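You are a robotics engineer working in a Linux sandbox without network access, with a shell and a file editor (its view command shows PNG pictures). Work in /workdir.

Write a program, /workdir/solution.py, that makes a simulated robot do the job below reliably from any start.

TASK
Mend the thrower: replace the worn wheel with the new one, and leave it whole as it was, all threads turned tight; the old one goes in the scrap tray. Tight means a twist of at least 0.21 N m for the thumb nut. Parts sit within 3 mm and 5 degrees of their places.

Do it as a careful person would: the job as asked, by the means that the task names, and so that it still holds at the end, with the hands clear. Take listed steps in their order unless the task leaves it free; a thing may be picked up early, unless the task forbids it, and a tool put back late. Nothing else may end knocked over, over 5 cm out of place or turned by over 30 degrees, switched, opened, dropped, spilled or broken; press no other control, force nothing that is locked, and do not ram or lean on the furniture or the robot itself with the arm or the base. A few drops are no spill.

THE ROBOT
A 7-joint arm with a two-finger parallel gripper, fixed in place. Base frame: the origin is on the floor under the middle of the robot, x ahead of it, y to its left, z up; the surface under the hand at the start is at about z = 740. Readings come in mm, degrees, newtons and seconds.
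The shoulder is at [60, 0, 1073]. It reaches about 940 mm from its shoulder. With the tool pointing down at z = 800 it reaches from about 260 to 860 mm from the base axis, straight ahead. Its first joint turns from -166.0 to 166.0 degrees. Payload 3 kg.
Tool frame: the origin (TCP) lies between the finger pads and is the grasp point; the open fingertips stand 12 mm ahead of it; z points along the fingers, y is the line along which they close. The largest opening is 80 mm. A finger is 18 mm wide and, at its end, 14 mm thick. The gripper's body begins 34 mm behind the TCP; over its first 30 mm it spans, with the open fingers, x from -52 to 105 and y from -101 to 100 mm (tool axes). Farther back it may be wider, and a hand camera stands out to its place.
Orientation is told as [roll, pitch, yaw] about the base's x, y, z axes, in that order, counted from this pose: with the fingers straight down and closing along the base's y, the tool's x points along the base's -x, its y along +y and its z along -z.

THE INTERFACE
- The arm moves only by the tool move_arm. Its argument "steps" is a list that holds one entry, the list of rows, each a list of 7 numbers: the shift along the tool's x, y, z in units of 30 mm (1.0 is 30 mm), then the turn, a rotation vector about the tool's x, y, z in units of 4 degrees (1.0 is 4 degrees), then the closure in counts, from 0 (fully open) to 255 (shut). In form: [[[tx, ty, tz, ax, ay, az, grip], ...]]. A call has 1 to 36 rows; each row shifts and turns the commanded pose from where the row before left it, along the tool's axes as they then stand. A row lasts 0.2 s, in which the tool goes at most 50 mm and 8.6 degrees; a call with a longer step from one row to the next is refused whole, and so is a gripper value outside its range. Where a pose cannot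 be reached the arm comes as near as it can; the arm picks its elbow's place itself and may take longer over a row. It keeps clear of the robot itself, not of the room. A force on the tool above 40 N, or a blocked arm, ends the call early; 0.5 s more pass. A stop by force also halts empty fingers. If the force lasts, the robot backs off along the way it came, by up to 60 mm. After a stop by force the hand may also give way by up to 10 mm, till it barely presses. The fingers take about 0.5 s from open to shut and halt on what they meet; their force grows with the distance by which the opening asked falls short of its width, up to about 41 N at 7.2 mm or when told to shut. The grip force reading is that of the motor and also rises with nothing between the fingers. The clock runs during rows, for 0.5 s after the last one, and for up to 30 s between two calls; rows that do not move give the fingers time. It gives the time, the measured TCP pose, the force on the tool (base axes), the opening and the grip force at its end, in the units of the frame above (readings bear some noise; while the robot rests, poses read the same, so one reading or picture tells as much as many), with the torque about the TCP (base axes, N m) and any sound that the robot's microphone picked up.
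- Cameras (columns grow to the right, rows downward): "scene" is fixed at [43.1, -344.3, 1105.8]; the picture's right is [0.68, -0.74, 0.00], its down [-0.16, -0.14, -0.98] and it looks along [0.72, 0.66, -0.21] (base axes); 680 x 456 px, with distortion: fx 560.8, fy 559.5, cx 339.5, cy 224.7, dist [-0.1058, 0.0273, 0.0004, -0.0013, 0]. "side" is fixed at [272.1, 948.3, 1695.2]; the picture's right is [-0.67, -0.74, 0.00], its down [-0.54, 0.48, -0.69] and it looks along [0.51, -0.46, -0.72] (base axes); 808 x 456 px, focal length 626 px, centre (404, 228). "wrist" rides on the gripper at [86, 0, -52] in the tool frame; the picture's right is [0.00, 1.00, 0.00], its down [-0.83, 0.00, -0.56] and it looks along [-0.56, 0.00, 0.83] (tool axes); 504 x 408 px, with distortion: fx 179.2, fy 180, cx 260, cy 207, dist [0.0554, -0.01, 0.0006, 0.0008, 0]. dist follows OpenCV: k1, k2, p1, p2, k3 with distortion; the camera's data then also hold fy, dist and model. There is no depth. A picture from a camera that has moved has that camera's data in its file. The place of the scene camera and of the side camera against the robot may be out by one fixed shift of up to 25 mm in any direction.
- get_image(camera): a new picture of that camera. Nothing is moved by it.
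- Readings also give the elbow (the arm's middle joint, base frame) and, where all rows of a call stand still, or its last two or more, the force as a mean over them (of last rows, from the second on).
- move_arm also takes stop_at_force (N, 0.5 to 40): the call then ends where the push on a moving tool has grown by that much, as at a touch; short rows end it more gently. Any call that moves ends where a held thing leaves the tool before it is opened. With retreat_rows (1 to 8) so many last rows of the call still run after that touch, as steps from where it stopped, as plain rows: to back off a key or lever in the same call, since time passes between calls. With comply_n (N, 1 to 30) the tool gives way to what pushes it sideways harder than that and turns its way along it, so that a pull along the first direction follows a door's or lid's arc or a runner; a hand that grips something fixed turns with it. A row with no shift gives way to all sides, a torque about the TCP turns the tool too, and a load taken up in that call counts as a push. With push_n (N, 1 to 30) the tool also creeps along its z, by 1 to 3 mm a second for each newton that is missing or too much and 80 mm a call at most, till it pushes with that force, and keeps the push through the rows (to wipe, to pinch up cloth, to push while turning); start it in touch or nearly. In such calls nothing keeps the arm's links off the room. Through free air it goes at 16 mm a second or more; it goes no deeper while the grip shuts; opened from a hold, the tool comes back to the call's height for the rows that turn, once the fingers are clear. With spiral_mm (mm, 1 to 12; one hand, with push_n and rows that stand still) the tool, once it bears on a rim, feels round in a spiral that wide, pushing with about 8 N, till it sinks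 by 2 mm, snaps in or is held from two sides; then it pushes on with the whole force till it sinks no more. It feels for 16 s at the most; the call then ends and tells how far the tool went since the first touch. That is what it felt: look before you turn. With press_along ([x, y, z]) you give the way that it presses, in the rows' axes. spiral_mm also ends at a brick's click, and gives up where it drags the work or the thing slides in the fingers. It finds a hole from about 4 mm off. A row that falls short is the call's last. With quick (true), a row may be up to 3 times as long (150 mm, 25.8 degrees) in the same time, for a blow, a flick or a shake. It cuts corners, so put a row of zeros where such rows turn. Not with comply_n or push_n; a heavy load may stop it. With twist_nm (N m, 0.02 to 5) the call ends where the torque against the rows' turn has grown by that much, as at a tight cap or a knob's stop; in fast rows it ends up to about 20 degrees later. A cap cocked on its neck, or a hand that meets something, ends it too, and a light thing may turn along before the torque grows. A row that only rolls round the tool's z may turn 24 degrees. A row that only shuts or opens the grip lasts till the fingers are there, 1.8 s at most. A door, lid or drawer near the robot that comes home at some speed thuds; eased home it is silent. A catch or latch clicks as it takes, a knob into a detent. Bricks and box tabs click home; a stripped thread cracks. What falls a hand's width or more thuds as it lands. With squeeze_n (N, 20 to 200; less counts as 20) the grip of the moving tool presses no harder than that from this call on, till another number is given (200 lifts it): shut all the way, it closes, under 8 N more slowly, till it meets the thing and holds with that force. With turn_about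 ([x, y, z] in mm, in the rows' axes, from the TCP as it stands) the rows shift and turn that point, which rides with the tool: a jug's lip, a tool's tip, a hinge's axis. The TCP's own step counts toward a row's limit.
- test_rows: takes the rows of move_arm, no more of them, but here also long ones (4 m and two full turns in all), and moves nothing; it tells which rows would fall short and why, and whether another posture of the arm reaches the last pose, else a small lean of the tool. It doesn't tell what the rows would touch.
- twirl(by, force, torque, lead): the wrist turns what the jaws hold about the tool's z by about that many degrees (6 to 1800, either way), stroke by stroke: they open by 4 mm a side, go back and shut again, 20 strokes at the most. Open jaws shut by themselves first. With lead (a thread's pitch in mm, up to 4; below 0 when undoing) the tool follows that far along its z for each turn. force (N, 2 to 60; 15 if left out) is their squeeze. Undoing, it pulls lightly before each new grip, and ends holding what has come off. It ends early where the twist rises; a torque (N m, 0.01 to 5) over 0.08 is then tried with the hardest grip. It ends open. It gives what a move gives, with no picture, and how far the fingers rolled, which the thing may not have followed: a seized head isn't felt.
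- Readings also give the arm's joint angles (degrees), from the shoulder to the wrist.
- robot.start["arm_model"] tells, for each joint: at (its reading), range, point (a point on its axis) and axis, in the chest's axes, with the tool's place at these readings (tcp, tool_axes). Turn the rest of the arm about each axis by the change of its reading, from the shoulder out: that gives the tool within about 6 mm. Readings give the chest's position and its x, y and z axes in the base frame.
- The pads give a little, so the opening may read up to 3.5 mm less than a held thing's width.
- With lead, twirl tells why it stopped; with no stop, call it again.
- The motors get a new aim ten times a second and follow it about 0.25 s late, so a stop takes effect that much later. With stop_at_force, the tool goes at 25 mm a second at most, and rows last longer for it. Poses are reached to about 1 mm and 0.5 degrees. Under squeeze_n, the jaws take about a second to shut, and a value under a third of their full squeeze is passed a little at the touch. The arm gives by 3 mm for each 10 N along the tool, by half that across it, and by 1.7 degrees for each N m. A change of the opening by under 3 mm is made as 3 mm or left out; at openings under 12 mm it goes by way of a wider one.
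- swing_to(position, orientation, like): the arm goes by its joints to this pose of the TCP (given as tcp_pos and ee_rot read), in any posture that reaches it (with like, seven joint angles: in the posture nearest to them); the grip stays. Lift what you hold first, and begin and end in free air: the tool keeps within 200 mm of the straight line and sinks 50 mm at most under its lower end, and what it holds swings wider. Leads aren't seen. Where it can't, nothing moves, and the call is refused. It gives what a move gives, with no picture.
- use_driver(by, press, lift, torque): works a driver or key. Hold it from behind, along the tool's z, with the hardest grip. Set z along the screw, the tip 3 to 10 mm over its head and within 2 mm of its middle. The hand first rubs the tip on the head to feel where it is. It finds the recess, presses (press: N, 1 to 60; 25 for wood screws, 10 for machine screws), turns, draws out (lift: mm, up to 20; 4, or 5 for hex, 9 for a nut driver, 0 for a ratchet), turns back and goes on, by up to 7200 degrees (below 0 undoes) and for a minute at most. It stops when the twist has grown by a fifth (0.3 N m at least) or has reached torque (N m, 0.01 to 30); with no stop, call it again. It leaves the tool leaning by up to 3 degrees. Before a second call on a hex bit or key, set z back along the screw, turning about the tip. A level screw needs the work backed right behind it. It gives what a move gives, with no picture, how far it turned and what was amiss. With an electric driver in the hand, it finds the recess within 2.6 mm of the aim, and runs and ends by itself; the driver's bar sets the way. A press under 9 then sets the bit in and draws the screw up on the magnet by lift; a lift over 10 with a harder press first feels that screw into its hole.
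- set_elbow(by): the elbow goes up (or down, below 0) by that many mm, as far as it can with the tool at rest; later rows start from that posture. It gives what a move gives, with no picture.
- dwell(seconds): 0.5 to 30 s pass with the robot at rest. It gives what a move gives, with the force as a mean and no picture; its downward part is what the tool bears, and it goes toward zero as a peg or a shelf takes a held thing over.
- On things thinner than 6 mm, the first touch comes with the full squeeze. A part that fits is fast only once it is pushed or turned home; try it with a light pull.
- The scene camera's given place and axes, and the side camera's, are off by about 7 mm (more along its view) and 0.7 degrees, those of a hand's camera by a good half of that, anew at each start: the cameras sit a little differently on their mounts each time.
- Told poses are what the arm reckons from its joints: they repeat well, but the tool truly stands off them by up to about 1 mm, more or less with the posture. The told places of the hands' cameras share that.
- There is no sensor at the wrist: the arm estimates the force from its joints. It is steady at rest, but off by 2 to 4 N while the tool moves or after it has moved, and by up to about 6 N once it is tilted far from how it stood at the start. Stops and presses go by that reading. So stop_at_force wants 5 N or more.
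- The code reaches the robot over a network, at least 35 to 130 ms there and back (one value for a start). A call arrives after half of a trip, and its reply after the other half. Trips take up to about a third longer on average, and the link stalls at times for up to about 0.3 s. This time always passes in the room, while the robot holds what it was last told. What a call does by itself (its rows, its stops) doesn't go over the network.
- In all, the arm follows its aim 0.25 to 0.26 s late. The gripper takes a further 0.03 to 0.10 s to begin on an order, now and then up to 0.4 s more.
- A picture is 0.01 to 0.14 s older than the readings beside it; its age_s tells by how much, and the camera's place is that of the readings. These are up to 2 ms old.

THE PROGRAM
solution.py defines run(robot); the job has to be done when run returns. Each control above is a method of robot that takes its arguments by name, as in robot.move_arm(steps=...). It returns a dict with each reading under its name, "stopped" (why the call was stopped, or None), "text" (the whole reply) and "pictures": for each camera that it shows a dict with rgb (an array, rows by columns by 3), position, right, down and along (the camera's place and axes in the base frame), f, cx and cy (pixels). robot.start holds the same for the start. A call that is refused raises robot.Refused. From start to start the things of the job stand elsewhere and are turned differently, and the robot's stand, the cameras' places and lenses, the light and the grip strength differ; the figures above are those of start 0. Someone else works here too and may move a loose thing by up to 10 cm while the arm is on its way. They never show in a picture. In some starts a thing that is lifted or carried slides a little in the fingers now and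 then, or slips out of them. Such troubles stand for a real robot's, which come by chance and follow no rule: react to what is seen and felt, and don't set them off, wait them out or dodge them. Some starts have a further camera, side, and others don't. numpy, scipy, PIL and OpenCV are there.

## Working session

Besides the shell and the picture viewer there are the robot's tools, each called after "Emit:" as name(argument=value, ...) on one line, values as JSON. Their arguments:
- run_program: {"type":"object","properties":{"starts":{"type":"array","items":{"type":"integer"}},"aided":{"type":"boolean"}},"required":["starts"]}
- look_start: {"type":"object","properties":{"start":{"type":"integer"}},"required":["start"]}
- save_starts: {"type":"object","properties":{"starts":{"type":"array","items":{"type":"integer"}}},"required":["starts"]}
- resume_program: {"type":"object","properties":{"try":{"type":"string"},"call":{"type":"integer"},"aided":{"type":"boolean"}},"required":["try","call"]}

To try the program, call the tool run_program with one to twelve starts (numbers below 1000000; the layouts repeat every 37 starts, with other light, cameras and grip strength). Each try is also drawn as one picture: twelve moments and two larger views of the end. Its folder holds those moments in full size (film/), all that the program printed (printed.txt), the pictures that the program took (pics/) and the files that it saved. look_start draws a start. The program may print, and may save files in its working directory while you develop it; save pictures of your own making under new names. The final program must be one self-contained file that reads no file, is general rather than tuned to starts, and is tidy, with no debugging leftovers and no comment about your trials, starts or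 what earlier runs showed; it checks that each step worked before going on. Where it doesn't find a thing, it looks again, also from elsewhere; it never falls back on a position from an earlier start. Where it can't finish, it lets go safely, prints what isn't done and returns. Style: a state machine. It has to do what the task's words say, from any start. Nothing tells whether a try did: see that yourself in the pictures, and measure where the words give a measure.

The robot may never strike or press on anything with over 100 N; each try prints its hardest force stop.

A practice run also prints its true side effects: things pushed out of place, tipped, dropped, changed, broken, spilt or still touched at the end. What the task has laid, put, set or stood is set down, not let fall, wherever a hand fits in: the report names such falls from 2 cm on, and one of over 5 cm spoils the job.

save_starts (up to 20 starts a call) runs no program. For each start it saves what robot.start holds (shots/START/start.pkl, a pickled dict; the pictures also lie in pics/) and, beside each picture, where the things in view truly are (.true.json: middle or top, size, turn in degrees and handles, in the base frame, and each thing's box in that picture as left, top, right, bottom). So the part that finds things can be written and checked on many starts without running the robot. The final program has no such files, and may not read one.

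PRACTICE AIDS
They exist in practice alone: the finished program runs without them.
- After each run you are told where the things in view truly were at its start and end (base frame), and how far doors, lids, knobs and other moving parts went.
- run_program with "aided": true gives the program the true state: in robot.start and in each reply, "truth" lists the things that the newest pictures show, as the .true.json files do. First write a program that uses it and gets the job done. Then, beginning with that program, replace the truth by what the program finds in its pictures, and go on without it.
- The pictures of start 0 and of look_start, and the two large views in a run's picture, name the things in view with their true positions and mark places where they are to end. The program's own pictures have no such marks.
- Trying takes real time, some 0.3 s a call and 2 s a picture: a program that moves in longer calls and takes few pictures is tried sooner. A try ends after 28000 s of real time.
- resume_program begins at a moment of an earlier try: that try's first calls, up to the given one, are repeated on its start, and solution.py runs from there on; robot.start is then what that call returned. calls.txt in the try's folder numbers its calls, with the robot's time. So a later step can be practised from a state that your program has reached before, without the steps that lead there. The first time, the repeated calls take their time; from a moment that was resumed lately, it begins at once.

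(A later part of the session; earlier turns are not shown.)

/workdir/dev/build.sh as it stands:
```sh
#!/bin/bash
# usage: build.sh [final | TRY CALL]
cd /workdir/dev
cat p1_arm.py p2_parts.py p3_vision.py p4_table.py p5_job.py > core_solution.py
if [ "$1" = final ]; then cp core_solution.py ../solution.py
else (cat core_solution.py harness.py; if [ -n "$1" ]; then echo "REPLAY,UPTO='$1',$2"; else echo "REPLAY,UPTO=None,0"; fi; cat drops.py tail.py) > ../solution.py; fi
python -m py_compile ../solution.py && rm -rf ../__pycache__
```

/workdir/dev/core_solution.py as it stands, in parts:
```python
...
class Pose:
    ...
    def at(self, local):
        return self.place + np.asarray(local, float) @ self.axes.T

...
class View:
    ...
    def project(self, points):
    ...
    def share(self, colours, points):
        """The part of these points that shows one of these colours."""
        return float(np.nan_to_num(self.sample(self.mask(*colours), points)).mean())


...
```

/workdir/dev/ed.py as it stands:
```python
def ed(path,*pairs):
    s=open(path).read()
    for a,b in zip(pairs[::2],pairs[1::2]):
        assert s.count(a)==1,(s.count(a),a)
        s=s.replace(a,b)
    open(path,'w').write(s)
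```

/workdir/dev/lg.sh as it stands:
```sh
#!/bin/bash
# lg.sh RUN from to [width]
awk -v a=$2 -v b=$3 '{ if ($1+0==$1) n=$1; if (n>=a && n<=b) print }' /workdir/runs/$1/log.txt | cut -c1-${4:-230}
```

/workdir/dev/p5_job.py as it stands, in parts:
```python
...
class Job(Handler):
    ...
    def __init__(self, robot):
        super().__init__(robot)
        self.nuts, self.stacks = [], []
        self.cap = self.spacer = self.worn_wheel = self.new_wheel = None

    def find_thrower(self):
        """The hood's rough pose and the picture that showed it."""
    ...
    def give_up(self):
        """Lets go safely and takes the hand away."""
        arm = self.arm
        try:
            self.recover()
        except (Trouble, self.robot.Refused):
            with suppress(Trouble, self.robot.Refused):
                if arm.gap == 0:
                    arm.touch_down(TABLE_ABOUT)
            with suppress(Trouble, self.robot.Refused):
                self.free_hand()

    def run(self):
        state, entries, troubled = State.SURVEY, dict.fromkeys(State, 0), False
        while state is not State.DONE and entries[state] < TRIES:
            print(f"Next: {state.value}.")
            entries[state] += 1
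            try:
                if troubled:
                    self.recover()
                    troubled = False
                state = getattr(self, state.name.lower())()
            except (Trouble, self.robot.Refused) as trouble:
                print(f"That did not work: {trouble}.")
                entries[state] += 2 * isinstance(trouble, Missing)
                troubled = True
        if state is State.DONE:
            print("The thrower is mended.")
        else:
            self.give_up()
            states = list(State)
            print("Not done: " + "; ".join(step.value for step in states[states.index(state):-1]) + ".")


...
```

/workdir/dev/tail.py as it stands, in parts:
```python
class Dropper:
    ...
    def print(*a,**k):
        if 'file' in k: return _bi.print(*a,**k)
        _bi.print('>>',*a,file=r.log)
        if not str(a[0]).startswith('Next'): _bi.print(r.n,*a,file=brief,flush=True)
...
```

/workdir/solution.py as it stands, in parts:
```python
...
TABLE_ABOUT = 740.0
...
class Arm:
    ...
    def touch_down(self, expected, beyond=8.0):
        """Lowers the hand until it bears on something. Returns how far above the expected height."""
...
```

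```bash
cd /workdir/dev; ./lg.sh 032_start165 478 513 170; echo; ./lg.sh 032_start199 160 172 230
```

```text
478 fit_nuts/screw_on/stroke 1248.5 25 p 780.4 373.0 874.6 r 0.1 15.1 146.2 F 1.1 2.2 1.6 Mz 0.08 op 28.3 32.2 sque=36  
479 fit_nuts/screw_on/stroke 1255.1 25 p 780.3 373.1 874.6 r 0.1 15.1 146.2 F 1.6 5.8 1.3 Mz 0.03 op 28.3 31.9 sque=36  
480 fit_nuts/screw_on/stroke 1261.5 25 p 780.3 373.2 874.3 r -0.2 15.0 146.0 F 2.8 4.4 0.1 Mz 0.04 op 28.3 31.7 sque=36  
481 fit_nuts/screw_on/stroke 1268.0 25 p 780.0 373.4 874.7 r 0.1 15.1 146.1 F 2.0 5.7 -0.9 Mz -0.03 op 28.3 31.9 sque=36  
482 fit_nuts/screw_on/stroke 1274.4 25 p 780.6 372.7 873.4 r 0.1 15.1 146.4 F 5.2 4.9 0.0 Mz 0.17 op 28.3 32.2 sque=36  
483 fit_nuts/screw_on/stroke 1280.8 25 p 779.5 373.4 873.7 r -0.1 15.1 146.1 F 1.4 4.6 0.1 Mz 0.09 op 28.3 31.6 sque=36  
484 fit_nuts/screw_on/stroke 1287.2 25 p 780.0 373.1 873.4 r 0.1 15.0 146.3 F 0.6 5.8 1.9 Mz 0.08 op 28.3 31.6 sque=36  
485 fit_nuts/screw_on/idle_twist 1290.5 10 p 780.7 372.3 873.5 r -0.3 14.9 155.2 F 1.2 1.8 -1.1 Mz 0.11 op 44.3 0.0  
486 fit_nuts/screw_on/idle_twist/feel_twist 1291.2 1 p 780.4 371.7 872.9 r -0.3 14.9 152.3 F 1.0 2.0 -0.9 Mz 0.02 op 44.3 0.0  
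487 fit_nuts/screw_on/idle_twist/feel_twist 1292.0 1 p 780.0 372.2 873.2 r -0.3 15.0 149.5 F 0.0 0.3 -1.3 Mz 0.08 op 44.3 0.1  
488 fit_nuts/screw_on/idle_twist/feel_twist 1292.8 1 p 780.3 372.1 873.4 r 0.1 14.8 146.3 F 1.3 0.6 -0.5 Mz 0.14 op 44.3 0.0  
489 fit_nuts/screw_on/idle_twist/feel_twist 1293.6 1 p 780.0 372.5 872.5 r -0.2 14.9 143.6 F 0.3 1.8 -1.5 Mz 0.02 op 44.3 0.0  
490 fit_nuts/screw_on/idle_twist/feel_twist 1294.4 1 p 780.3 372.6 873.5 r -0.2 14.9 140.4 F 0.7 0.9 -1.3 Mz 0.11 op 44.3 0.1  
491 fit_nuts/screw_on/idle_twist/feel_twist 1295.2 1 p 780.4 372.3 873.0 r -0.2 14.9 137.1 F -0.1 0.4 -0.7 Mz 0.1 op 44.3 0.1  
492 fit_nuts/screw_on/stroke 1302.0 26 p 780.0 373.1 873.3 r -0.3 15.0 147.0 F -0.2 4.7 1.4 Mz 0.48 op 28.3 32.0 sque=36  
493 fit_nuts/screw_on/feel_twist 1303.0 1 p 780.1 373.0 873.2 r -0.1 15.0 143.6 F 0.9 5.4 2.0 Mz 0.42 op 28.3 32.2  
494 fit_nuts/screw_on/feel_twist 1303.7 1 p 780.3 373.0 873.2 r -0.1 15.1 140.8 F 1.0 5.6 2.1 Mz 0.25 op 28.3 32.4  
495 fit_nuts/screw_on/feel_twist 1304.5 1 p 779.8 373.4 873.2 r -0.2 15.2 137.9 F 3.1 7.4 -0.6 Mz 0.26 op 28.3 31.6  
496 fit_nuts/screw_on/stroke 1311.3 26 p 780.0 373.0 873.3 r -0.1 15.2 146.8 F 0.6 5.0 0.9 Mz 0.58 op 28.3 32.4 sque=36  
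497 fit_nuts/screw_on/feel_twist 1312.1 1 p 780.1 373.1 873.3 r -0.2 15.2 143.7 F 0.3 4.6 0.7 Mz 0.49 op 28.3 32.5  
498 fit_nuts/screw_on/feel_twist 1312.9 1 p 780.2 373.0 873.3 r -0.3 15.3 140.8 F 1.4 4.9 2.5 Mz 0.37 op 28.3 32.0  
499 fit_nuts/screw_on/feel_twist 1313.7 1 p 780.3 372.9 873.3 r -0.3 15.1 137.5 F 0.9 5.5 0.4 Mz 0.37 op 28.3 32.6  
500 fit_nuts/screw_on/stroke 1318.7 19 p 780.4 372.8 873.1 r -0.1 15.1 146.8 F 1.9 3.4 1.1 Mz 0.46 op 28.3 32.0 sque=36  
501 fit_nuts/screw_on/feel_twist 1319.5 1 p 779.8 373.2 873.1 r -0.1 15.1 143.7 F 2.6 5.6 0.9 Mz 0.34 op 28.3 32.1  
502 fit_nuts/screw_on/feel_twist 1320.3 1 p 779.8 373.4 873.1 r -0.2 15.1 140.9 F 1.9 5.5 2.0 Mz 0.4 op 28.3 32.5  
503 fit_nuts/screw_on/feel_twist 1321.1 1 p 779.9 373.4 873.1 r -0.2 15.2 137.8 F 1.9 5.5 1.2 Mz 0.34 op 28.3 32.3  
>> A thumb nut is tight at 0.28 N m.
504 fit_nuts/screw_on/leave_on_seat 1321.9 1 p 779.8 373.4 873.1 r -0.2 15.2 137.5 F 5.9 8.7 -0.9 Mz 0.16 op 28.3 32.0  
505 fit_nuts/screw_on/leave_on_seat/set_gap 1323.3 1 p 779.8 373.3 872.9 r -0.1 15.2 137.4 F 0.9 1.8 -1.2 Mz -0.04 op 46.4 0.1 sque=200  
506 fit_nuts/screw_on/leave_on_seat 1324.5 3 p 780.2 371.9 906.9 r -0.1 15.1 137.4 F 0.5 1.1 -1.2 Mz -0.01 op 46.4 0.1  
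507 fit_nuts/screw_on/leave_on_seat/set_gap 1325.5 1 p 780.3 371.9 907.1 r -0.1 15.1 137.4 F 0.4 1.2 -1.0 Mz -0.01 op 12.4 0.0 sque=200  
508 fit_nuts/screw_on/leave_on_seat/touch_down/creep 1327.9 8 p 780.2 371.6 893.8 r -0.1 15.1 137.4 F 0.0 0.8 0.7 Mz 0.04 op 12.4 0.0 stop=7.0 stopped in row 8: TOUCH 
509 fit_nuts/screw_on/leave_on_seat/rise 1329.1 3 p 780.1 371.6 918.3 r -0.1 15.1 137.4 F 0.6 1.0 -1.5 Mz 0.02 op 12.4 0.0  
>> Next: check the finished work.
510 search/look_down_on/look_from/travel/cross/glide 1334.2 19 p 836.4 -123.1 977.6 r 0.2 0.0 -9.0 F 0.5 0.7 -1.3 Mz 0.04 op 80.0 0.1  
511 d/locate_tray/search/look_down_on/look_from/look PIC thumb nut [781.0, 372.0, 867.0] y-39 t0
512 nspect/look_down_on/look_from/travel/cross/glide 1338.7 14 p 772.0 311.9 957.1 r 0.0 -0.1 23.6 F -1.1 1.1 -0.7 Mz 0.06 op 80.0 0.0  
513 inspect/look_down_on/look_from/look PIC 
>> The thrower is mended.
>> thrower (array([724.68, 300.88, 855.5 ]), -0.07) mount [-1.47 -4.87  4.6  -0.18 -0.11 -0.04] clock [772. 312. 957.] 513

160 d/locate_tray/search/look_down_on/look_from/look PIC worn wheel [814.0, -71.0, 758.0] y-90 t0
>> Next: fit the new wheel.
161 fit_wheel/fetch/pick_up/travel/cross/glide 484.3 20 p 692.2 28.5 901.8 r -0.1 -0.1 150.2 F -0.1 0.9 2.4 Mz 0.08 op 74.1 0.1  
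162 fit_wheel/fetch/pick_up/travel/approach/creep 487.9 15 p 692.8 28.8 828.0 r -0.1 -0.1 150.1 F 0.4 0.3 1.5 Mz 0.07 op 74.1 0.1 stop=12.0  
163 fit_wheel/fetch/pick_up/sees/look PIC 
164 fit_wheel/fetch/pick_up/take/approach/creep 488.9 1 p 692.7 28.9 828.2 r -0.1 -0.1 150.1 F 0.3 0.2 1.4 Mz 0.07 op 74.1 0.2 stop=12.0  
165 fit_wheel/fetch/pick_up/take/approach/creep 492.2 14 p 692.8 28.6 763.9 r -0.1 -0.1 150.1 F 1.4 0.1 -0.2 Mz 0.08 op 74.1 0.1 stop=12.0  
166 fit_wheel/fetch/pick_up/take/set_gap 493.7 1 p 692.7 28.6 763.8 r -0.1 -0.1 150.1 F 0.6 -0.7 0.2 Mz 0.08 op 54.7 36.2 sque=200  
167 fit_wheel/fetch/pick_up/lift/approach/creep 495.0 4 p 692.3 28.5 778.7 r -0.1 -0.1 150.2 F -0.2 0.2 -1.8 Mz 0.11 op 54.7 36.1 stop=20  
168 fit_wheel/bring_over_seat/travel/cross/glide 500.9 26 p 698.5 292.5 903.2 r 0.1 -0.1 0.3 F -1.1 -0.8 0.8 Mz 0.01 op 54.7 35.6  
169 fit_wheel/bring_over_seat/travel/approach/creep 502.2 4 p 698.9 292.5 887.2 r 0.1 0.0 -0.2 F 0.4 0.6 0.3 Mz 0.19 op 54.7 36.5 stop=12.0  
170 fit_wheel/look PIC new wheel [698.0, 292.0, 874.0] y11 t0
>> That did not work: the new wheel has slid in the fingers.
>> Next: fit the new wheel.
171 recover/park/travel/cross/glide 506.6 18 p 514.8 539.7 903.2 r 0.1 0.0 -0.1 F 1.4 0.2 -0.9 Mz 0.02 op 54.5 35.1  
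172 recover/park/travel/approach/creep 509.1 10 p 514.7 540.5 858.3 r 0.1 0.0 -0.2 F -0.2 0.8 1.3 Mz 0.13 op 54.5 35.8 stop=12.0  
```

```bash
cd /workdir/dev; python - <<'E'
from ed import ed
ed('p5_job.py',
"""        self.cap = self.spacer = self.worn_wheel = self.new_wheel = None
""","""        self.cap = self.spacer = self.worn_wheel = self.new_wheel = None
        self.mishaps = (Trouble, robot.Refused, ValueError, cv2.error)      # the last two: a fit that breaks down
""",
"""        except (Trouble, self.robot.Refused):
            with suppress(Trouble, self.robot.Refused):
                if arm.gap == 0:
                    arm.touch_down(TABLE_ABOUT)
            with suppress(Trouble, self.robot.Refused):
""","""        except self.mishaps:
            with suppress(*self.mishaps):
                if arm.gap == 0:
                    arm.touch_down(TABLE_ABOUT)
            with suppress(*self.mishaps):
""",
"            except (Trouble, self.robot.Refused) as trouble:\n","            except self.mishaps as trouble:\n")
E
mkdir -p v4; cp p[1-5]_*.py v4/; rm -f v4/p1_old.py; ./build.sh final; md5sum ../solution.py; grep -n "open(\|pickle\|truth" ../solution.py; ls ../runs | sed 's/.*start//' | sort -n | uniq | tr '\n' ' '
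```

```text
c0193ef5c4d63410ba425a69961b1172  ../solution.py
0 1 2 3 4 5 6 7 8 9 10 11 12 19 20 25 27 28 29 30 34 36 100 101 102 103 104 105 150 151 153 155 156 157 159 160 161 162 163 164 165 166 168 169 170 171 172 173 174 180 181 182 183 184 185 186 187 188 189 190 191 192 193 195 196 197 198 199 
```

Emit:
run_program(starts=[200,201,202,203,204,205,206,207,208,209,210,211])

```text
start 200: the program ran to its end; ended at 725 s after 300 calls; force stops 0; side effects: none; picture: runs/033_start200/film.png
truly, at the start (base frame, mm): new wheel middle [643.0, 94.0, 754.0], turned -1.0 degrees; blue hood middle [625.0, 350.0, 831.0], turned -90.0 degrees; thumb nut middle [681.0, 422.0, 867.0], turned -90.0 degrees; thumb nut middle [681.0, 278.0, 867.0], turned -90.0 degrees; worn wheel middle [600.0, 293.0, 809.0], turned -90.0 degrees; thrower scrap top [715.0, -70.0, 744.0], turned -90.0 degrees
truly, at the end (base frame, mm): new wheel middle [600.0, 293.0, 809.0], turned -151.0 degrees; blue hood middle [625.0, 351.0, 831.0], turned -90.0 degrees; thumb nut middle [681.0, 422.0, 867.0], turned -109.0 degrees; thumb nut middle [681.0, 278.0, 867.0], turned 57.0 degrees; worn wheel middle [717.0, -70.0, 758.0], turned -90.0 degrees; thrower scrap top [715.0, -70.0, 744.0], turned -90.0 degrees; ball thrower leaflet middle [964.0, 613.0, 873.0], turned -99.0 degrees
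Next: find the thrower, the new wheel and the scrap tray.
The new wheel is upright on the table, with room round it, tilted by 0 degrees.
Next: undo the thumb nuts.
Next: lift the hood off.
Next: have the thumb nuts at hand.
Next: tell which wheel is worn.
Next: pull the shaft cap off.
Next: take the spacer off.
Next: put the worn wheel in the scrap tray.
Next: fit the new wheel.
Next: put the spacer back.
Next: press the shaft cap on.
Next: put the hood back.
Next: turn the thumb nuts tight.
A thumb nut is tight at 0.50 N m.
A thumb nut is tight at 0.56 N m.
Next: check the finished work.
The thrower is mended.

start 201: the program ran to its end; ended at 984 s after 406 calls; force stops 0; side effects: none; picture: runs/033_start201/film.png
truly, at the start (base frame, mm): new wheel middle [745.0, 24.0, 754.0], turned -140.0 degrees; blue hood middle [625.0, 300.0, 831.0], turned -90.0 degrees; thumb nut middle [681.0, 372.0, 867.0], turned -90.0 degrees; thumb nut middle [681.0, 228.0, 867.0], turned -90.0 degrees; thrower scrap top [715.0, -120.0, 744.0], turned -90.0 degrees
truly, at the end (base frame, mm): new wheel middle [600.0, 243.0, 809.0], turned -153.0 degrees; blue hood middle [626.0, 299.0, 831.0], turned -90.0 degrees; thumb nut middle [681.0, 372.0, 867.0], turned -82.0 degrees; thumb nut middle [681.0, 228.0, 867.0], turned 56.0 degrees; worn wheel middle [713.0, -121.0, 758.0], turned -90.0 degrees; thrower scrap top [715.0, -120.0, 744.0], turned -90.0 degrees; ball thrower leaflet middle [884.0, 681.0, 873.0], turned -87.0 degrees
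Next: find the thrower, the new wheel and the scrap tray.
The new wheel is upright on the table, with room round it, tilted by 0 degrees.
Next: undo the thumb nuts.
Next: lift the hood off.
Next: have the thumb nuts at hand.
Next: tell which wheel is worn.
Next: pull the shaft cap off.
Next: take the spacer off.
Next: put the worn wheel in the scrap tray.
Next: fit the new wheel.
Next: put the spacer back.
That did not work: the arm was stopped in row 12: the held thing left the tool.
Next: put the spacer back.
The spacer is found somewhere else, tilted by 90 degrees.
The spacer is upright on the table, with room round it, tilted by 0 degrees.
Next: press the shaft cap on.
Next: put the hood back.
Next: turn the thumb nuts tight.
A thumb nut is tight at 0.46 N m.
That did not work: the arm was stopped in row 6: the held thing left the tool.
Next: turn the thumb nuts tight.
The thumb nut is found somewhere else, tilted by 180 degrees.
The thumb nut is found somewhere else, tilted by 65 degrees.
A thumb nut is tight at 0.54 N m.
Next: check the finished work.
The thrower is mended.

start 202: the program ran to its end; ended at 980 s after 337 calls; force stops 0; side effects: none; picture: runs/033_start202/film.png
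truly, at the start (base frame, mm): drive wheel middle [700.0, 357.0, 809.0], turned -90.0 degrees; new wheel middle [760.0, 14.0, 754.0], turned 62.0 degrees; blue hood middle [725.0, 300.0, 831.0], turned -90.0 degrees; thumb nut middle [781.0, 372.0, 867.0], turned -90.0 degrees; thumb nut middle [781.0, 228.0, 867.0], turned -90.0 degrees; thrower scrap top [815.0, -120.0, 744.0], turned -90.0 degrees
truly, at the end (base frame, mm): new wheel middle [700.0, 243.0, 809.0], turned 91.0 degrees; blue hood middle [726.0, 299.0, 831.0], turned -90.0 degrees; thumb nut middle [781.0, 372.0, 867.0], turned -34.0 degrees; thumb nut middle [781.0, 228.0, 867.0], turned 71.0 degrees; worn wheel middle [816.0, -120.0, 758.0], turned -90.0 degrees; thrower scrap top [816.0, -120.0, 744.0], turned -90.0 degrees; ball thrower leaflet middle [1004.0, 643.0, 873.0], turned -89.0 degrees
Next: find the thrower, the new wheel and the scrap tray.
The new wheel is upright on the table, with room round it, tilted by 0 degrees.
Next: undo the thumb nuts.
Next: lift the hood off.
Next: have the thumb nuts at hand.
Next: tell which wheel is worn.
Next: pull the shaft cap off.
Next: take the spacer off.
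Next: put the worn wheel in the scrap tray.
Next: fit the new wheel.
Next: put the spacer back.
Next: press the shaft cap on.
Next: put the hood back.
Next: turn the thumb nuts tight.
A thumb nut is tight at 0.46 N m.
A thumb nut is tight at 0.37 N m.
Next: check the finished work.
The thrower is mended.

start 203: the program ran to its end; ended at 765 s after 319 calls; force stops 0; side effects: none; picture: runs/033_start203/film.png
truly, at the start (base frame, mm): drive wheel middle [600.0, 357.0, 809.0], turned -90.0 degrees; new wheel middle [712.0, 131.0, 754.0], turned 27.0 degrees; blue hood middle [625.0, 300.0, 831.0], turned -90.0 degrees; thumb nut middle [681.0, 372.0, 867.0], turned -90.0 degrees; thumb nut middle [681.0, 228.0, 867.0], turned -90.0 degrees; worn wheel middle [600.0, 243.0, 809.0], turned -90.0 degrees; thrower scrap top [584.0, -38.0, 744.0], turned 146.0 degrees
truly, at the end (base frame, mm): new wheel middle [600.0, 243.0, 809.0], turned 90.0 degrees; blue hood middle [626.0, 299.0, 831.0], turned -90.0 degrees; thumb nut middle [681.0, 372.0, 867.0], turned -94.0 degrees; thumb nut middle [681.0, 228.0, 867.0], turned 67.0 degrees; worn wheel middle [585.0, -39.0, 758.0], turned -70.0 degrees; thrower scrap top [585.0, -38.0, 744.0], turned 146.0 degrees; ball thrower leaflet middle [942.0, 581.0, 873.0], turned -102.0 degrees; scrap tray middle [585.0, -38.0, 755.0], turned 146.0 degrees
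Next: find the thrower, the new wheel and the scrap tray.
The new wheel is upright on the table, with room round it, tilted by 0 degrees.
Next: undo the thumb nuts.
Next: lift the hood off.
That did not work: the arm was stopped in row 17: the held thing left the tool.
Next: lift the hood off.
Next: have the thumb nuts at hand.
Next: tell which wheel is worn.
Next: pull the shaft cap off.
Next: take the spacer off.
Next: put the worn wheel in the scrap tray.
Next: fit the new wheel.
Next: put the spacer back.
Next: press the shaft cap on.
Next: put the hood back.
Next: turn the thumb nuts tight.
A thumb nut is tight at 0.59 N m.
A thumb nut is tight at 0.55 N m.
Next: check the finished work.
The thrower is mended.

start 204: the program ran to its end; ended at 781 s after 322 calls; force stops 0; side effects: none; picture: runs/033_start204/film.png
truly, at the start (base frame, mm): new wheel middle [868.0, 263.0, 754.0], turned 93.0 degrees; blue hood middle [625.0, 350.0, 831.0], turned -90.0 degrees; thumb nut middle [681.0, 422.0, 867.0], turned -90.0 degrees; thumb nut middle [681.0, 278.0, 867.0], turned -90.0 degrees; worn wheel middle [600.0, 293.0, 809.0], turned -90.0 degrees; thrower scrap top [715.0, -70.0, 744.0], turned -90.0 degrees
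truly, at the end (base frame, mm): new wheel middle [600.0, 293.0, 809.0], turned 31.0 degrees; blue hood middle [625.0, 351.0, 831.0], turned -90.0 degrees; thumb nut middle [681.0, 422.0, 867.0], turned -173.0 degrees; thumb nut middle [681.0, 278.0, 867.0], turned 54.0 degrees; worn wheel middle [714.0, -70.0, 758.0], turned -90.0 degrees; thrower scrap top [716.0, -70.0, 744.0], turned -90.0 degrees; ball thrower leaflet middle [970.0, 600.0, 873.0], turned -80.0 degrees
Next: find the thrower, the new wheel and the scrap tray.
The new wheel is upright on the table, with room round it, tilted by 0 degrees.
Next: undo the thumb nuts.
Next: lift the hood off.
Next: have the thumb nuts at hand.
Next: tell which wheel is worn.
Next: pull the shaft cap off.
Next: take the spacer off.
Next: put the worn wheel in the scrap tray.
Next: fit the new wheel.
Next: put the spacer back.
Next: press the shaft cap on.
Next: put the hood back.
Next: turn the thumb nuts tight.
A thumb nut is tight at 0.61 N m.
A thumb nut is tight at 0.49 N m.
Next: check the finished work.
The thrower is mended.

start 205: the program ran to its end; ended at 955 s after 405 calls; force stops 0; side effects: none; picture: runs/033_start205/film.png
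truly, at the start (base frame, mm): drive wheel middle [600.0, 457.0, 809.0], turned -90.0 degrees; new wheel middle [626.0, 188.0, 754.0], turned -94.0 degrees; blue hood middle [625.0, 400.0, 831.0], turned -90.0 degrees; thumb nut middle [681.0, 472.0, 867.0], turned -90.0 degrees; thumb nut middle [681.0, 328.0, 867.0], turned -90.0 degrees; thrower scrap top [715.0, -20.0, 744.0], turned -90.0 degrees
truly, at the end (base frame, mm): new wheel middle [600.0, 343.0, 809.0], turned -89.0 degrees; blue hood middle [625.0, 400.0, 831.0], turned -90.0 degrees; thumb nut middle [681.0, 472.0, 867.0], turned 62.0 degrees; thumb nut middle [681.0, 328.0, 867.0], turned 61.0 degrees; thrower scrap top [716.0, -20.0, 744.0], turned -90.0 degrees; ball thrower leaflet middle [991.0, 674.0, 873.0], turned -88.0 degrees
Next: find the thrower, the new wheel and the scrap tray.
The new wheel is upright on the table, with room round it, tilted by 0 degrees.
Next: undo the thumb nuts.
Next: lift the hood off.
Next: have the thumb nuts at hand.
Next: tell which wheel is worn.
Next: pull the shaft cap off.
Next: take the spacer off.
Next: put the worn wheel in the scrap tray.
Next: fit the new wheel.
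That did not work: the arm was stopped in row 24: the held thing left the tool.
Next: fit the new wheel.
The new wheel is found somewhere else, tilted by 0 degrees.
That did not work: the new wheel has slid in the fingers.
Next: fit the new wheel.
The new wheel is upright on the table, with room round it, tilted by 0 degrees.
Next: put the spacer back.
Next: press the shaft cap on.
Next: put the hood back.
Next: turn the thumb nuts tight.
A thumb nut is tight at 0.79 N m.
That did not work: the arm was stopped in row 4: the held thing left the tool.
Next: turn the thumb nuts tight.
The thumb nut is found somewhere else, tilted by 65 degrees.
A thumb nut is tight at 0.68 N m.
Next: check the finished work.
The thrower is mended.

start 206: the program ran to its end; ended at 1032 s after 373 calls; force stops 0; side effects: none; picture: runs/033_start206/film.png
truly, at the start (base frame, mm): drive wheel middle [700.0, 357.0, 809.0], turned -90.0 degrees; new wheel middle [647.0, 74.0, 754.0], turned -74.0 degrees; blue hood middle [725.0, 300.0, 831.0], turned -90.0 degrees; thumb nut middle [781.0, 372.0, 867.0], turned -90.0 degrees; thumb nut middle [781.0, 228.0, 867.0], turned -90.0 degrees; thrower scrap top [826.0, 84.0, 744.0], turned -177.0 degrees
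truly, at the end (base frame, mm): new wheel middle [700.0, 243.0, 809.0], turned -90.0 degrees; blue hood middle [725.0, 300.0, 831.0], turned -90.0 degrees; thumb nut middle [781.0, 372.0, 867.0], turned -45.0 degrees; thumb nut middle [781.0, 228.0, 867.0], turned 59.0 degrees; worn wheel middle [823.0, 83.0, 758.0], turned -30.0 degrees; thrower scrap top [826.0, 84.0, 744.0], turned -177.0 degrees; scrap tray middle [826.0, 84.0, 755.0], turned -177.0 degrees; ball thrower leaflet middle [969.0, 678.0, 873.0], turned -95.0 degrees
Next: find the thrower, the new wheel and the scrap tray.
The new wheel is upright on the table, with room round it, tilted by 0 degrees.
Next: undo the thumb nuts.
Next: lift the hood off.
Next: have the thumb nuts at hand.
Next: tell which wheel is worn.
Next: pull the shaft cap off.
Next: take the spacer off.
Next: put the worn wheel in the scrap tray.
Next: fit the new wheel.
Next: put the spacer back.
That did not work: the arm was stopped in row 4: the held thing left the tool.
Next: put the spacer back.
The spacer is upright on the table, with room round it, tilted by 0 degrees.
Another look is needed: the hand does not hold the spacer.
The spacer is found somewhere else, tilted by 0 degrees.
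Next: press the shaft cap on.
Next: put the hood back.
Next: turn the thumb nuts tight.
A thumb nut is tight at 0.59 N m.
A thumb nut is tight at 0.61 N m.
Next: check the finished work.
The thrower is mended.

start 207: the program ran to its end; ended at 754 s after 300 calls; force stops 0; side effects: none; picture: runs/033_start207/film.png
truly, at the start (base frame, mm): drive wheel middle [600.0, 457.0, 809.0], turned -90.0 degrees; new wheel middle [567.0, 146.0, 754.0], turned -166.0 degrees; blue hood middle [625.0, 400.0, 831.0], turned -90.0 degrees; thumb nut middle [681.0, 472.0, 867.0], turned -90.0 degrees; thumb nut middle [681.0, 328.0, 867.0], turned -90.0 degrees; thrower scrap top [733.0, 199.0, 744.0], turned -151.0 degrees
truly, at the end (base frame, mm): new wheel middle [600.0, 343.0, 809.0], turned 151.0 degrees; blue hood middle [626.0, 400.0, 831.0], turned -90.0 degrees; thumb nut middle [681.0, 472.0, 867.0], turned -155.0 degrees; thumb nut middle [681.0, 328.0, 867.0], turned 58.0 degrees; worn wheel middle [732.0, 197.0, 758.0], turned -119.0 degrees; thrower scrap top [733.0, 199.0, 744.0], turned -151.0 degrees; scrap tray middle [733.0, 199.0, 755.0], turned -151.0 degrees; ball thrower leaflet middle [918.0, 638.0, 873.0], turned -94.0 degrees
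Next: find the thrower, the new wheel and the scrap tray.
The new wheel is upright on the table, with room round it, tilted by 0 degrees.
Next: undo the thumb nuts.
Next: lift the hood off.
Next: have the thumb nuts at hand.
Next: tell which wheel is worn.
Next: pull the shaft cap off.
Next: take the spacer off.
Next: put the worn wheel in the scrap tray.
Next: fit the new wheel.
Next: put the spacer back.
Next: press the shaft cap on.
Next: put the hood back.
Next: turn the thumb nuts tight.
A thumb nut is tight at 0.72 N m.
A thumb nut is tight at 0.50 N m.
Next: check the finished work.
The thrower is mended.

start 208: the program ran to its end; ended at 865 s after 363 calls; force stops 0; side effects: none; picture: runs/033_start208/film.png
truly, at the start (base frame, mm): drive wheel middle [650.0, 357.0, 809.0], turned -90.0 degrees; new wheel middle [534.0, 14.0, 754.0], turned -121.0 degrees; blue hood middle [675.0, 300.0, 831.0], turned -90.0 degrees; thumb nut middle [731.0, 372.0, 867.0], turned -90.0 degrees; thumb nut middle [731.0, 228.0, 867.0], turned -90.0 degrees; thrower scrap top [768.0, 91.0, 744.0], turned -35.0 degrees
truly, at the end (base frame, mm): new wheel middle [650.0, 242.0, 809.0], turned -151.0 degrees; blue hood middle [675.0, 300.0, 831.0], turned -90.0 degrees; thumb nut middle [731.0, 372.0, 867.0], turned -91.0 degrees; thumb nut middle [731.0, 228.0, 867.0], turned 86.0 degrees; worn wheel middle [768.0, 90.0, 758.0], turned -77.0 degrees; thrower scrap top [769.0, 91.0, 744.0], turned -35.0 degrees; scrap tray middle [769.0, 91.0, 755.0], turned -35.0 degrees; ball thrower leaflet middle [913.0, 554.0, 873.0], turned -95.0 degrees
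Next: find the thrower, the new wheel and the scrap tray.
The new wheel is upright on the table, with room round it, tilted by 0 degrees.
Next: undo the thumb nuts.
Next: lift the hood off.
Next: have the thumb nuts at hand.
Next: tell which wheel is worn.
Next: pull the shaft cap off.
Next: take the spacer off.
Next: put the worn wheel in the scrap tray.
Next: fit the new wheel.
Next: put the spacer back.
Next: press the shaft cap on.
Next: put the hood back.
Next: turn the thumb nuts tight.
That did not work: the arm was stopped in row 7: the held thing left the tool.
Next: turn the thumb nuts tight.
The thumb nut is found somewhere else, tilted by 180 degrees.
The thumb nut is found somewhere else, tilted by 65 degrees.
A thumb nut is tight at 0.57 N m.
A thumb nut is tight at 0.53 N m.
Next: check the finished work.
The thrower is mended.

start 209: the program ran to its end; ended at 1033 s after 341 calls; force stops 0; side effects: none; picture: runs/033_start209/film.png
truly, at the start (base frame, mm): drive wheel middle [600.0, 507.0, 809.0], turned -90.0 degrees; new wheel middle [612.0, 178.0, 754.0], turned 79.0 degrees; blue hood middle [625.0, 450.0, 831.0], turned -90.0 degrees; thumb nut middle [681.0, 522.0, 867.0], turned -90.0 degrees; thumb nut middle [681.0, 378.0, 867.0], turned -90.0 degrees; worn wheel middle [600.0, 393.0, 809.0], turned -90.0 degrees; thrower scrap top [715.0, 30.0, 744.0], turned -90.0 degrees
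truly, at the end (base frame, mm): new wheel middle [600.0, 393.0, 809.0], turned -89.0 degrees; blue hood middle [626.0, 450.0, 831.0], turned -90.0 degrees; thumb nut middle [681.0, 522.0, 867.0], turned -71.0 degrees; thumb nut middle [681.0, 378.0, 867.0], turned 43.0 degrees; worn wheel middle [715.0, 30.0, 758.0], turned -90.0 degrees; thrower scrap top [716.0, 30.0, 744.0], turned -90.0 degrees; ball thrower leaflet middle [936.0, 789.0, 873.0], turned -90.0 degrees
Next: find the thrower, the new wheel and the scrap tray.
The new wheel is upright on the table, with room round it, tilted by 0 degrees.
Next: undo the thumb nuts.
Next: lift the hood off.
Next: have the thumb nuts at hand.
Next: tell which wheel is worn.
Next: pull the shaft cap off.
Next: take the spacer off.
Next: put the worn wheel in the scrap tray.
Next: fit the new wheel.
Next: put the spacer back.
Next: press the shaft cap on.
Next: put the hood back.
Next: turn the thumb nuts tight.
A thumb nut is tight at 0.51 N m.
A thumb nut is tight at 0.46 N m.
Next: check the finished work.
The thrower is mended.

start 210: the program ran to its end; ended at 1000 s after 356 calls; force stops 0; side effects: none; picture: runs/033_start210/film.png
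truly, at the start (base frame, mm): new wheel middle [448.0, 216.0, 754.0], turned -5.0 degrees; blue hood middle [675.0, 400.0, 831.0], turned -90.0 degrees; thumb nut middle [731.0, 472.0, 867.0], turned -90.0 degrees; thumb nut middle [731.0, 328.0, 867.0], turned -90.0 degrees; worn wheel middle [650.0, 343.0, 809.0], turned -90.0 degrees; thrower scrap top [750.0, 142.0, 744.0], turned 146.0 degrees
truly, at the end (base frame, mm): new wheel middle [650.0, 343.0, 809.0], turned -148.0 degrees; blue hood middle [675.0, 400.0, 831.0], turned -90.0 degrees; thumb nut middle [731.0, 472.0, 867.0], turned -20.0 degrees; thumb nut middle [731.0, 328.0, 867.0], turned 63.0 degrees; worn wheel middle [749.0, 142.0, 758.0], turned -70.0 degrees; thrower scrap top [751.0, 142.0, 744.0], turned 146.0 degrees; scrap tray middle [751.0, 142.0, 755.0], turned 146.0 degrees; ball thrower leaflet middle [946.0, 748.0, 873.0], turned -85.0 degrees
Next: find the thrower, the new wheel and the scrap tray.
The new wheel is upright on the table, with room round it, tilted by 0 degrees.
Next: undo the thumb nuts.
Next: lift the hood off.
Next: have the thumb nuts at hand.
Next: tell which wheel is worn.
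Next: pull the shaft cap off.
Next: take the spacer off.
Next: put the worn wheel in the scrap tray.
Next: fit the new wheel.
The new wheel is upright on the table, with room round it, tilted by 0 degrees.
Next: put the spacer back.
Next: press the shaft cap on.
Next: put the hood back.
Next: turn the thumb nuts tight.
A thumb nut is tight at 0.52 N m.
A thumb nut is tight at 0.44 N m.
Next: check the finished work.
The thrower is mended.

start 211: the program ran to its end; ended at 766 s after 315 calls; force stops 0; side effects: none; picture: runs/033_start211/film.png
truly, at the start (base frame, mm): new wheel middle [651.0, 83.0, 754.0], turned -130.0 degrees; brass spacer middle [600.0, 243.0, 827.0], turned -90.0 degrees; blue hood middle [625.0, 300.0, 831.0], turned -90.0 degrees; thumb nut middle [681.0, 372.0, 867.0], turned -90.0 degrees; thumb nut middle [681.0, 228.0, 867.0], turned -90.0 degrees; worn wheel middle [600.0, 243.0, 809.0], turned -90.0 degrees; thrower scrap top [715.0, -120.0, 744.0], turned -90.0 degrees; scrap tray middle [715.0, -120.0, 755.0], turned -90.0 degrees
truly, at the end (base frame, mm): new wheel middle [600.0, 243.0, 809.0], turned -89.0 degrees; brass spacer middle [600.0, 243.0, 827.0], turned -97.0 degrees; blue hood middle [625.0, 300.0, 831.0], turned -90.0 degrees; thumb nut middle [681.0, 372.0, 867.0], turned -156.0 degrees; thumb nut middle [681.0, 228.0, 867.0], turned 68.0 degrees; worn wheel middle [715.0, -120.0, 758.0], turned -90.0 degrees; thrower scrap top [716.0, -120.0, 744.0], turned -90.0 degrees; ball thrower leaflet middle [960.0, 589.0, 873.0], turned -77.0 degrees
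Next: find the thrower, the new wheel and the scrap tray.
The new wheel is upright on the table, with room round it, tilted by 0 degrees.
Next: undo the thumb nuts.
Next: lift the hood off.
Next: have the thumb nuts at hand.
Next: tell which wheel is worn.
Next: pull the shaft cap off.
Next: take the spacer off.
That did not work: the arm was stopped in row 11: the held thing left the tool.
Next: take the spacer off.
The spacer is upright on the table, with room round it, tilted by 0 degrees.
Next: put the worn wheel in the scrap tray.
Next: fit the new wheel.
Next: put the spacer back.
Next: press the shaft cap on.
Next: put the hood back.
That did not work: the arm was stopped in row 6: the held thing left the tool.
Next: put the hood back.
Next: turn the thumb nuts tight.
A thumb nut is tight at 0.54 N m.
A thumb nut is tight at 0.70 N m.
Next: check the finished work.
The thrower is mended.
```

```bash
cd /workdir; md5sum solution.py; ls runs/033_start205 runs/033_start205/film; ls runs/033_start205/pics | tail -14; tail -5 runs/033_start205/calls.txt | cut -c1-200
```

```text
c0193ef5c4d63410ba425a69961b1172  solution.py
runs/033_start205:
calls.txt
film
film.png
pics
printed.txt
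solution.py

runs/033_start205/film:
00_0s.png
01_27s.png
02_76s.png
03_108s.png
04_144s.png
05_228s.png
06_284s.png
07_398s.png
08_499s.png
09_621s.png
10_861s.png
11_955s.png
390_wrist.json
390_wrist.png
393_wrist.json
393_wrist.png
401_wrist.json
401_wrist.png
407_wrist.json
407_wrist.png
410_wrist.json
410_wrist.png
452_wrist.json
452_wrist.png
454_wrist.json
454_wrist.png
401 946.5 s move_arm
402 950.9 s move_arm
403 951.0 s get_image
404 954.7 s move_arm
405 954.8 s get_image
```

View /workdir/runs/033_start205/film.png

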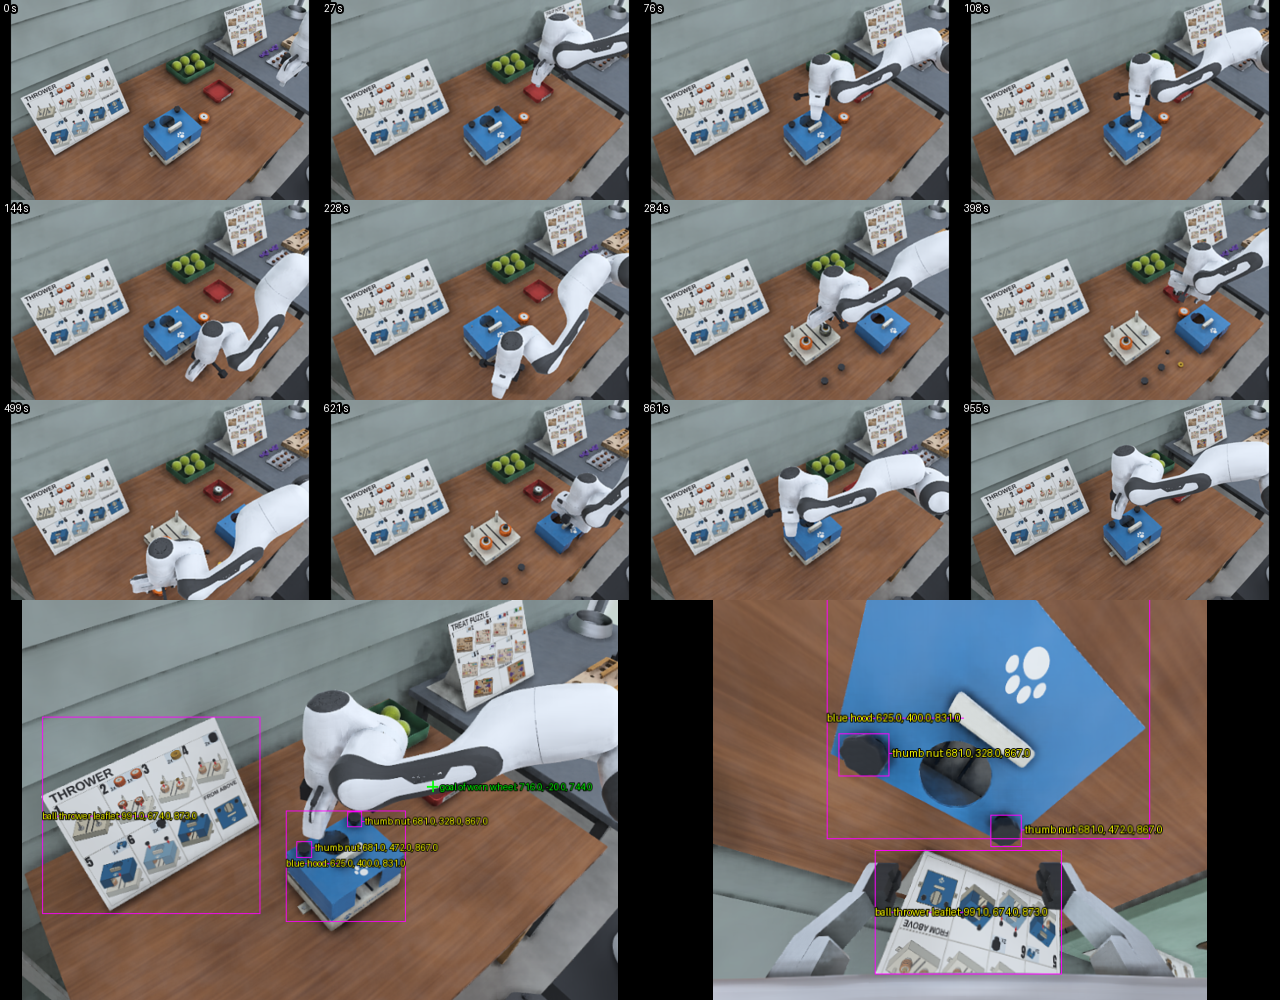

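```bash
cd /workdir/dev; cat > fin.py <<'E'
# fin.py NNN : for each try, the last clear view of the rebuilt stack, the last view of the tray and of the closed thrower
import sys,glob,json,re,numpy as np,cv2
from PIL import Image,ImageDraw
G={'__name__':'builtins'}; exec(open('core_solution.py').read(),G)
tiles=[]
for d in sorted(glob.glob(f'../runs/{sys.argv[1]}_*')):
    fs=sorted(glob.glob(d+'/pics/*_wrist.png'),key=lambda f:int(f.split('/')[-1].split('_')[0]))
    def load(f):
        p=json.load(open(f[:-4]+'.json')); p['rgb']=np.array(Image.open(f).convert('RGB')); return p
    wood=G['wood_hue'](load(fs[0]))
    last=G['View'](load(fs[-1]),wood); spot=G['blue_spot'](last,855); hood=G['match_hood'](last,G['at_height'](spot,855))
    best=None
    for f in fs[::-1]:
        v=G['View'](load(f),wood); c=hood.at((-25,-57,-32)); px=v.project(c)
        if 30<px[0]<474 and 30<px[1]<300 and v.share((G['ORANGE'],G['BRASS']),c+G['ring'](24))>0.3: best=(f,v,px,np.linalg.norm(v.camera.place-c)); break
    f,v,px,dist=best; r=max(14,int(180*60/dist)); x,y=px.astype(int)
    a=Image.open(f).convert('RGB').crop((x-r,y-r,x+r,y+r)).resize((200,200),Image.BICUBIC)
    row=Image.new('RGB',(200+2*247,200)); row.paste(a,(0,0))
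    for i,g in enumerate(fs[-2:]): row.paste(Image.open(g).convert('RGB').resize((247,200)),(200+247*i,0))
    ImageDraw.Draw(row).text((3,3),d.split('start')[-1]+' pic '+f.split('/')[-1][:3],fill=(255,255,0)); tiles.append(row)
W,H=tiles[0].size; im=Image.new('RGB',(2*W,H*((len(tiles)+1)//2)))
for i,t in enumerate(tiles): im.paste(t,(W*(i%2),H*(i//2)))
im.save('/tmp/a.png')
E
python fin.py 033
```

```text
Traceback (most recent call last):
  File "/workdir/dev/fin.py", line 16, in <module>
    f,v,px,dist=best; r=max(14,int(180*60/dist)); x,y=px.astype(int)
    ^^^^^^^^^^^
TypeError: cannot unpack non-iterable NoneType object
```

```bash
cd /workdir/dev; ls ../runs/033_start200/pics | head -8; ls ../runs/033_start200/pics | wc -l; grep -c get_image ../runs/033_start200/calls.txt; cat ../runs/033_start200/pics/$(ls ../runs/033_start200/pics | tail -2 | head -1); echo; ls ../runs/033_start200/pics | grep png | tr '\n' ' '
```

```text
000_scene.json
000_scene.png
000_side.json
000_side.png
000_wrist.json
000_wrist.png
002_wrist.json
002_wrist.png
86
40
{"position": [596.0, 321.0, 1010.1], "right": [-0.5147, 0.8574, 0.001], "down": [0.7104, 0.4258, 0.5603], "along": [0.48, 0.2891, -0.8283], "f": 179.2, "cx": 260.0, "cy": 207.0, "fy": 180.0, "dist": [0.0554, -0.01, 0.0006, 0.0008, 0], "model": "radial", "age_s": 0.013}
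000_scene.png 000_side.png 000_wrist.png 002_wrist.png 005_wrist.png 007_wrist.png 010_wrist.png 019_wrist.png 021_wrist.png 023_wrist.png 027_wrist.png 031_wrist.png 035_wrist.png 063_wrist.png 070_wrist.png 093_wrist.png 100_wrist.png 103_wrist.png 105_wrist.png 111_wrist.png 114_wrist.png 121_wrist.png 123_wrist.png 135_wrist.png 142_wrist.png 152_wrist.png 158_wrist.png 167_wrist.png 175_wrist.png 178_wrist.png 185_wrist.png 197_wrist.png 217_wrist.png 234_wrist.png 239_wrist.png 241_wrist.png 243_wrist.png 247_wrist.png 251_wrist.png 254_wrist.png 299_wrist.png 343_wrist.png 345_wrist.png 
```

```bash
cd /workdir/dev; python - <<'E'
from ed import ed
ed('fin.py',"    best=None\n","    print(d,hood.place.round(),round(hood.yaw)); best=None\n",
"    f,v,px,dist=best;","    if best is None: print('no view'); continue\n    f,v,px,dist=best;",
"wood=G['wood_hue'](load(fs[0]))","wood=G['wood_hue'](load(fs[0]))")
E
python fin.py 033
```

```text
../runs/033_start200 [626. 345. 855.] 0
../runs/033_start201 [623. 296. 855.] 0
../runs/033_start202 [730. 301. 855.] 0
../runs/033_start203 [623. 290. 855.] 0
../runs/033_start204 [632. 351. 855.] 0
../runs/033_start205 [628. 400. 855.] 0
../runs/033_start206 [724. 297. 855.] 0
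../runs/033_start207 [630. 402. 855.] 0
no view
../runs/033_start208 [674. 305. 855.] 0
../runs/033_start209 [624. 450. 855.] 0
../runs/033_start210 [675. 403. 855.] 0
no view
../runs/033_start211 [622. 300. 855.] 0
```

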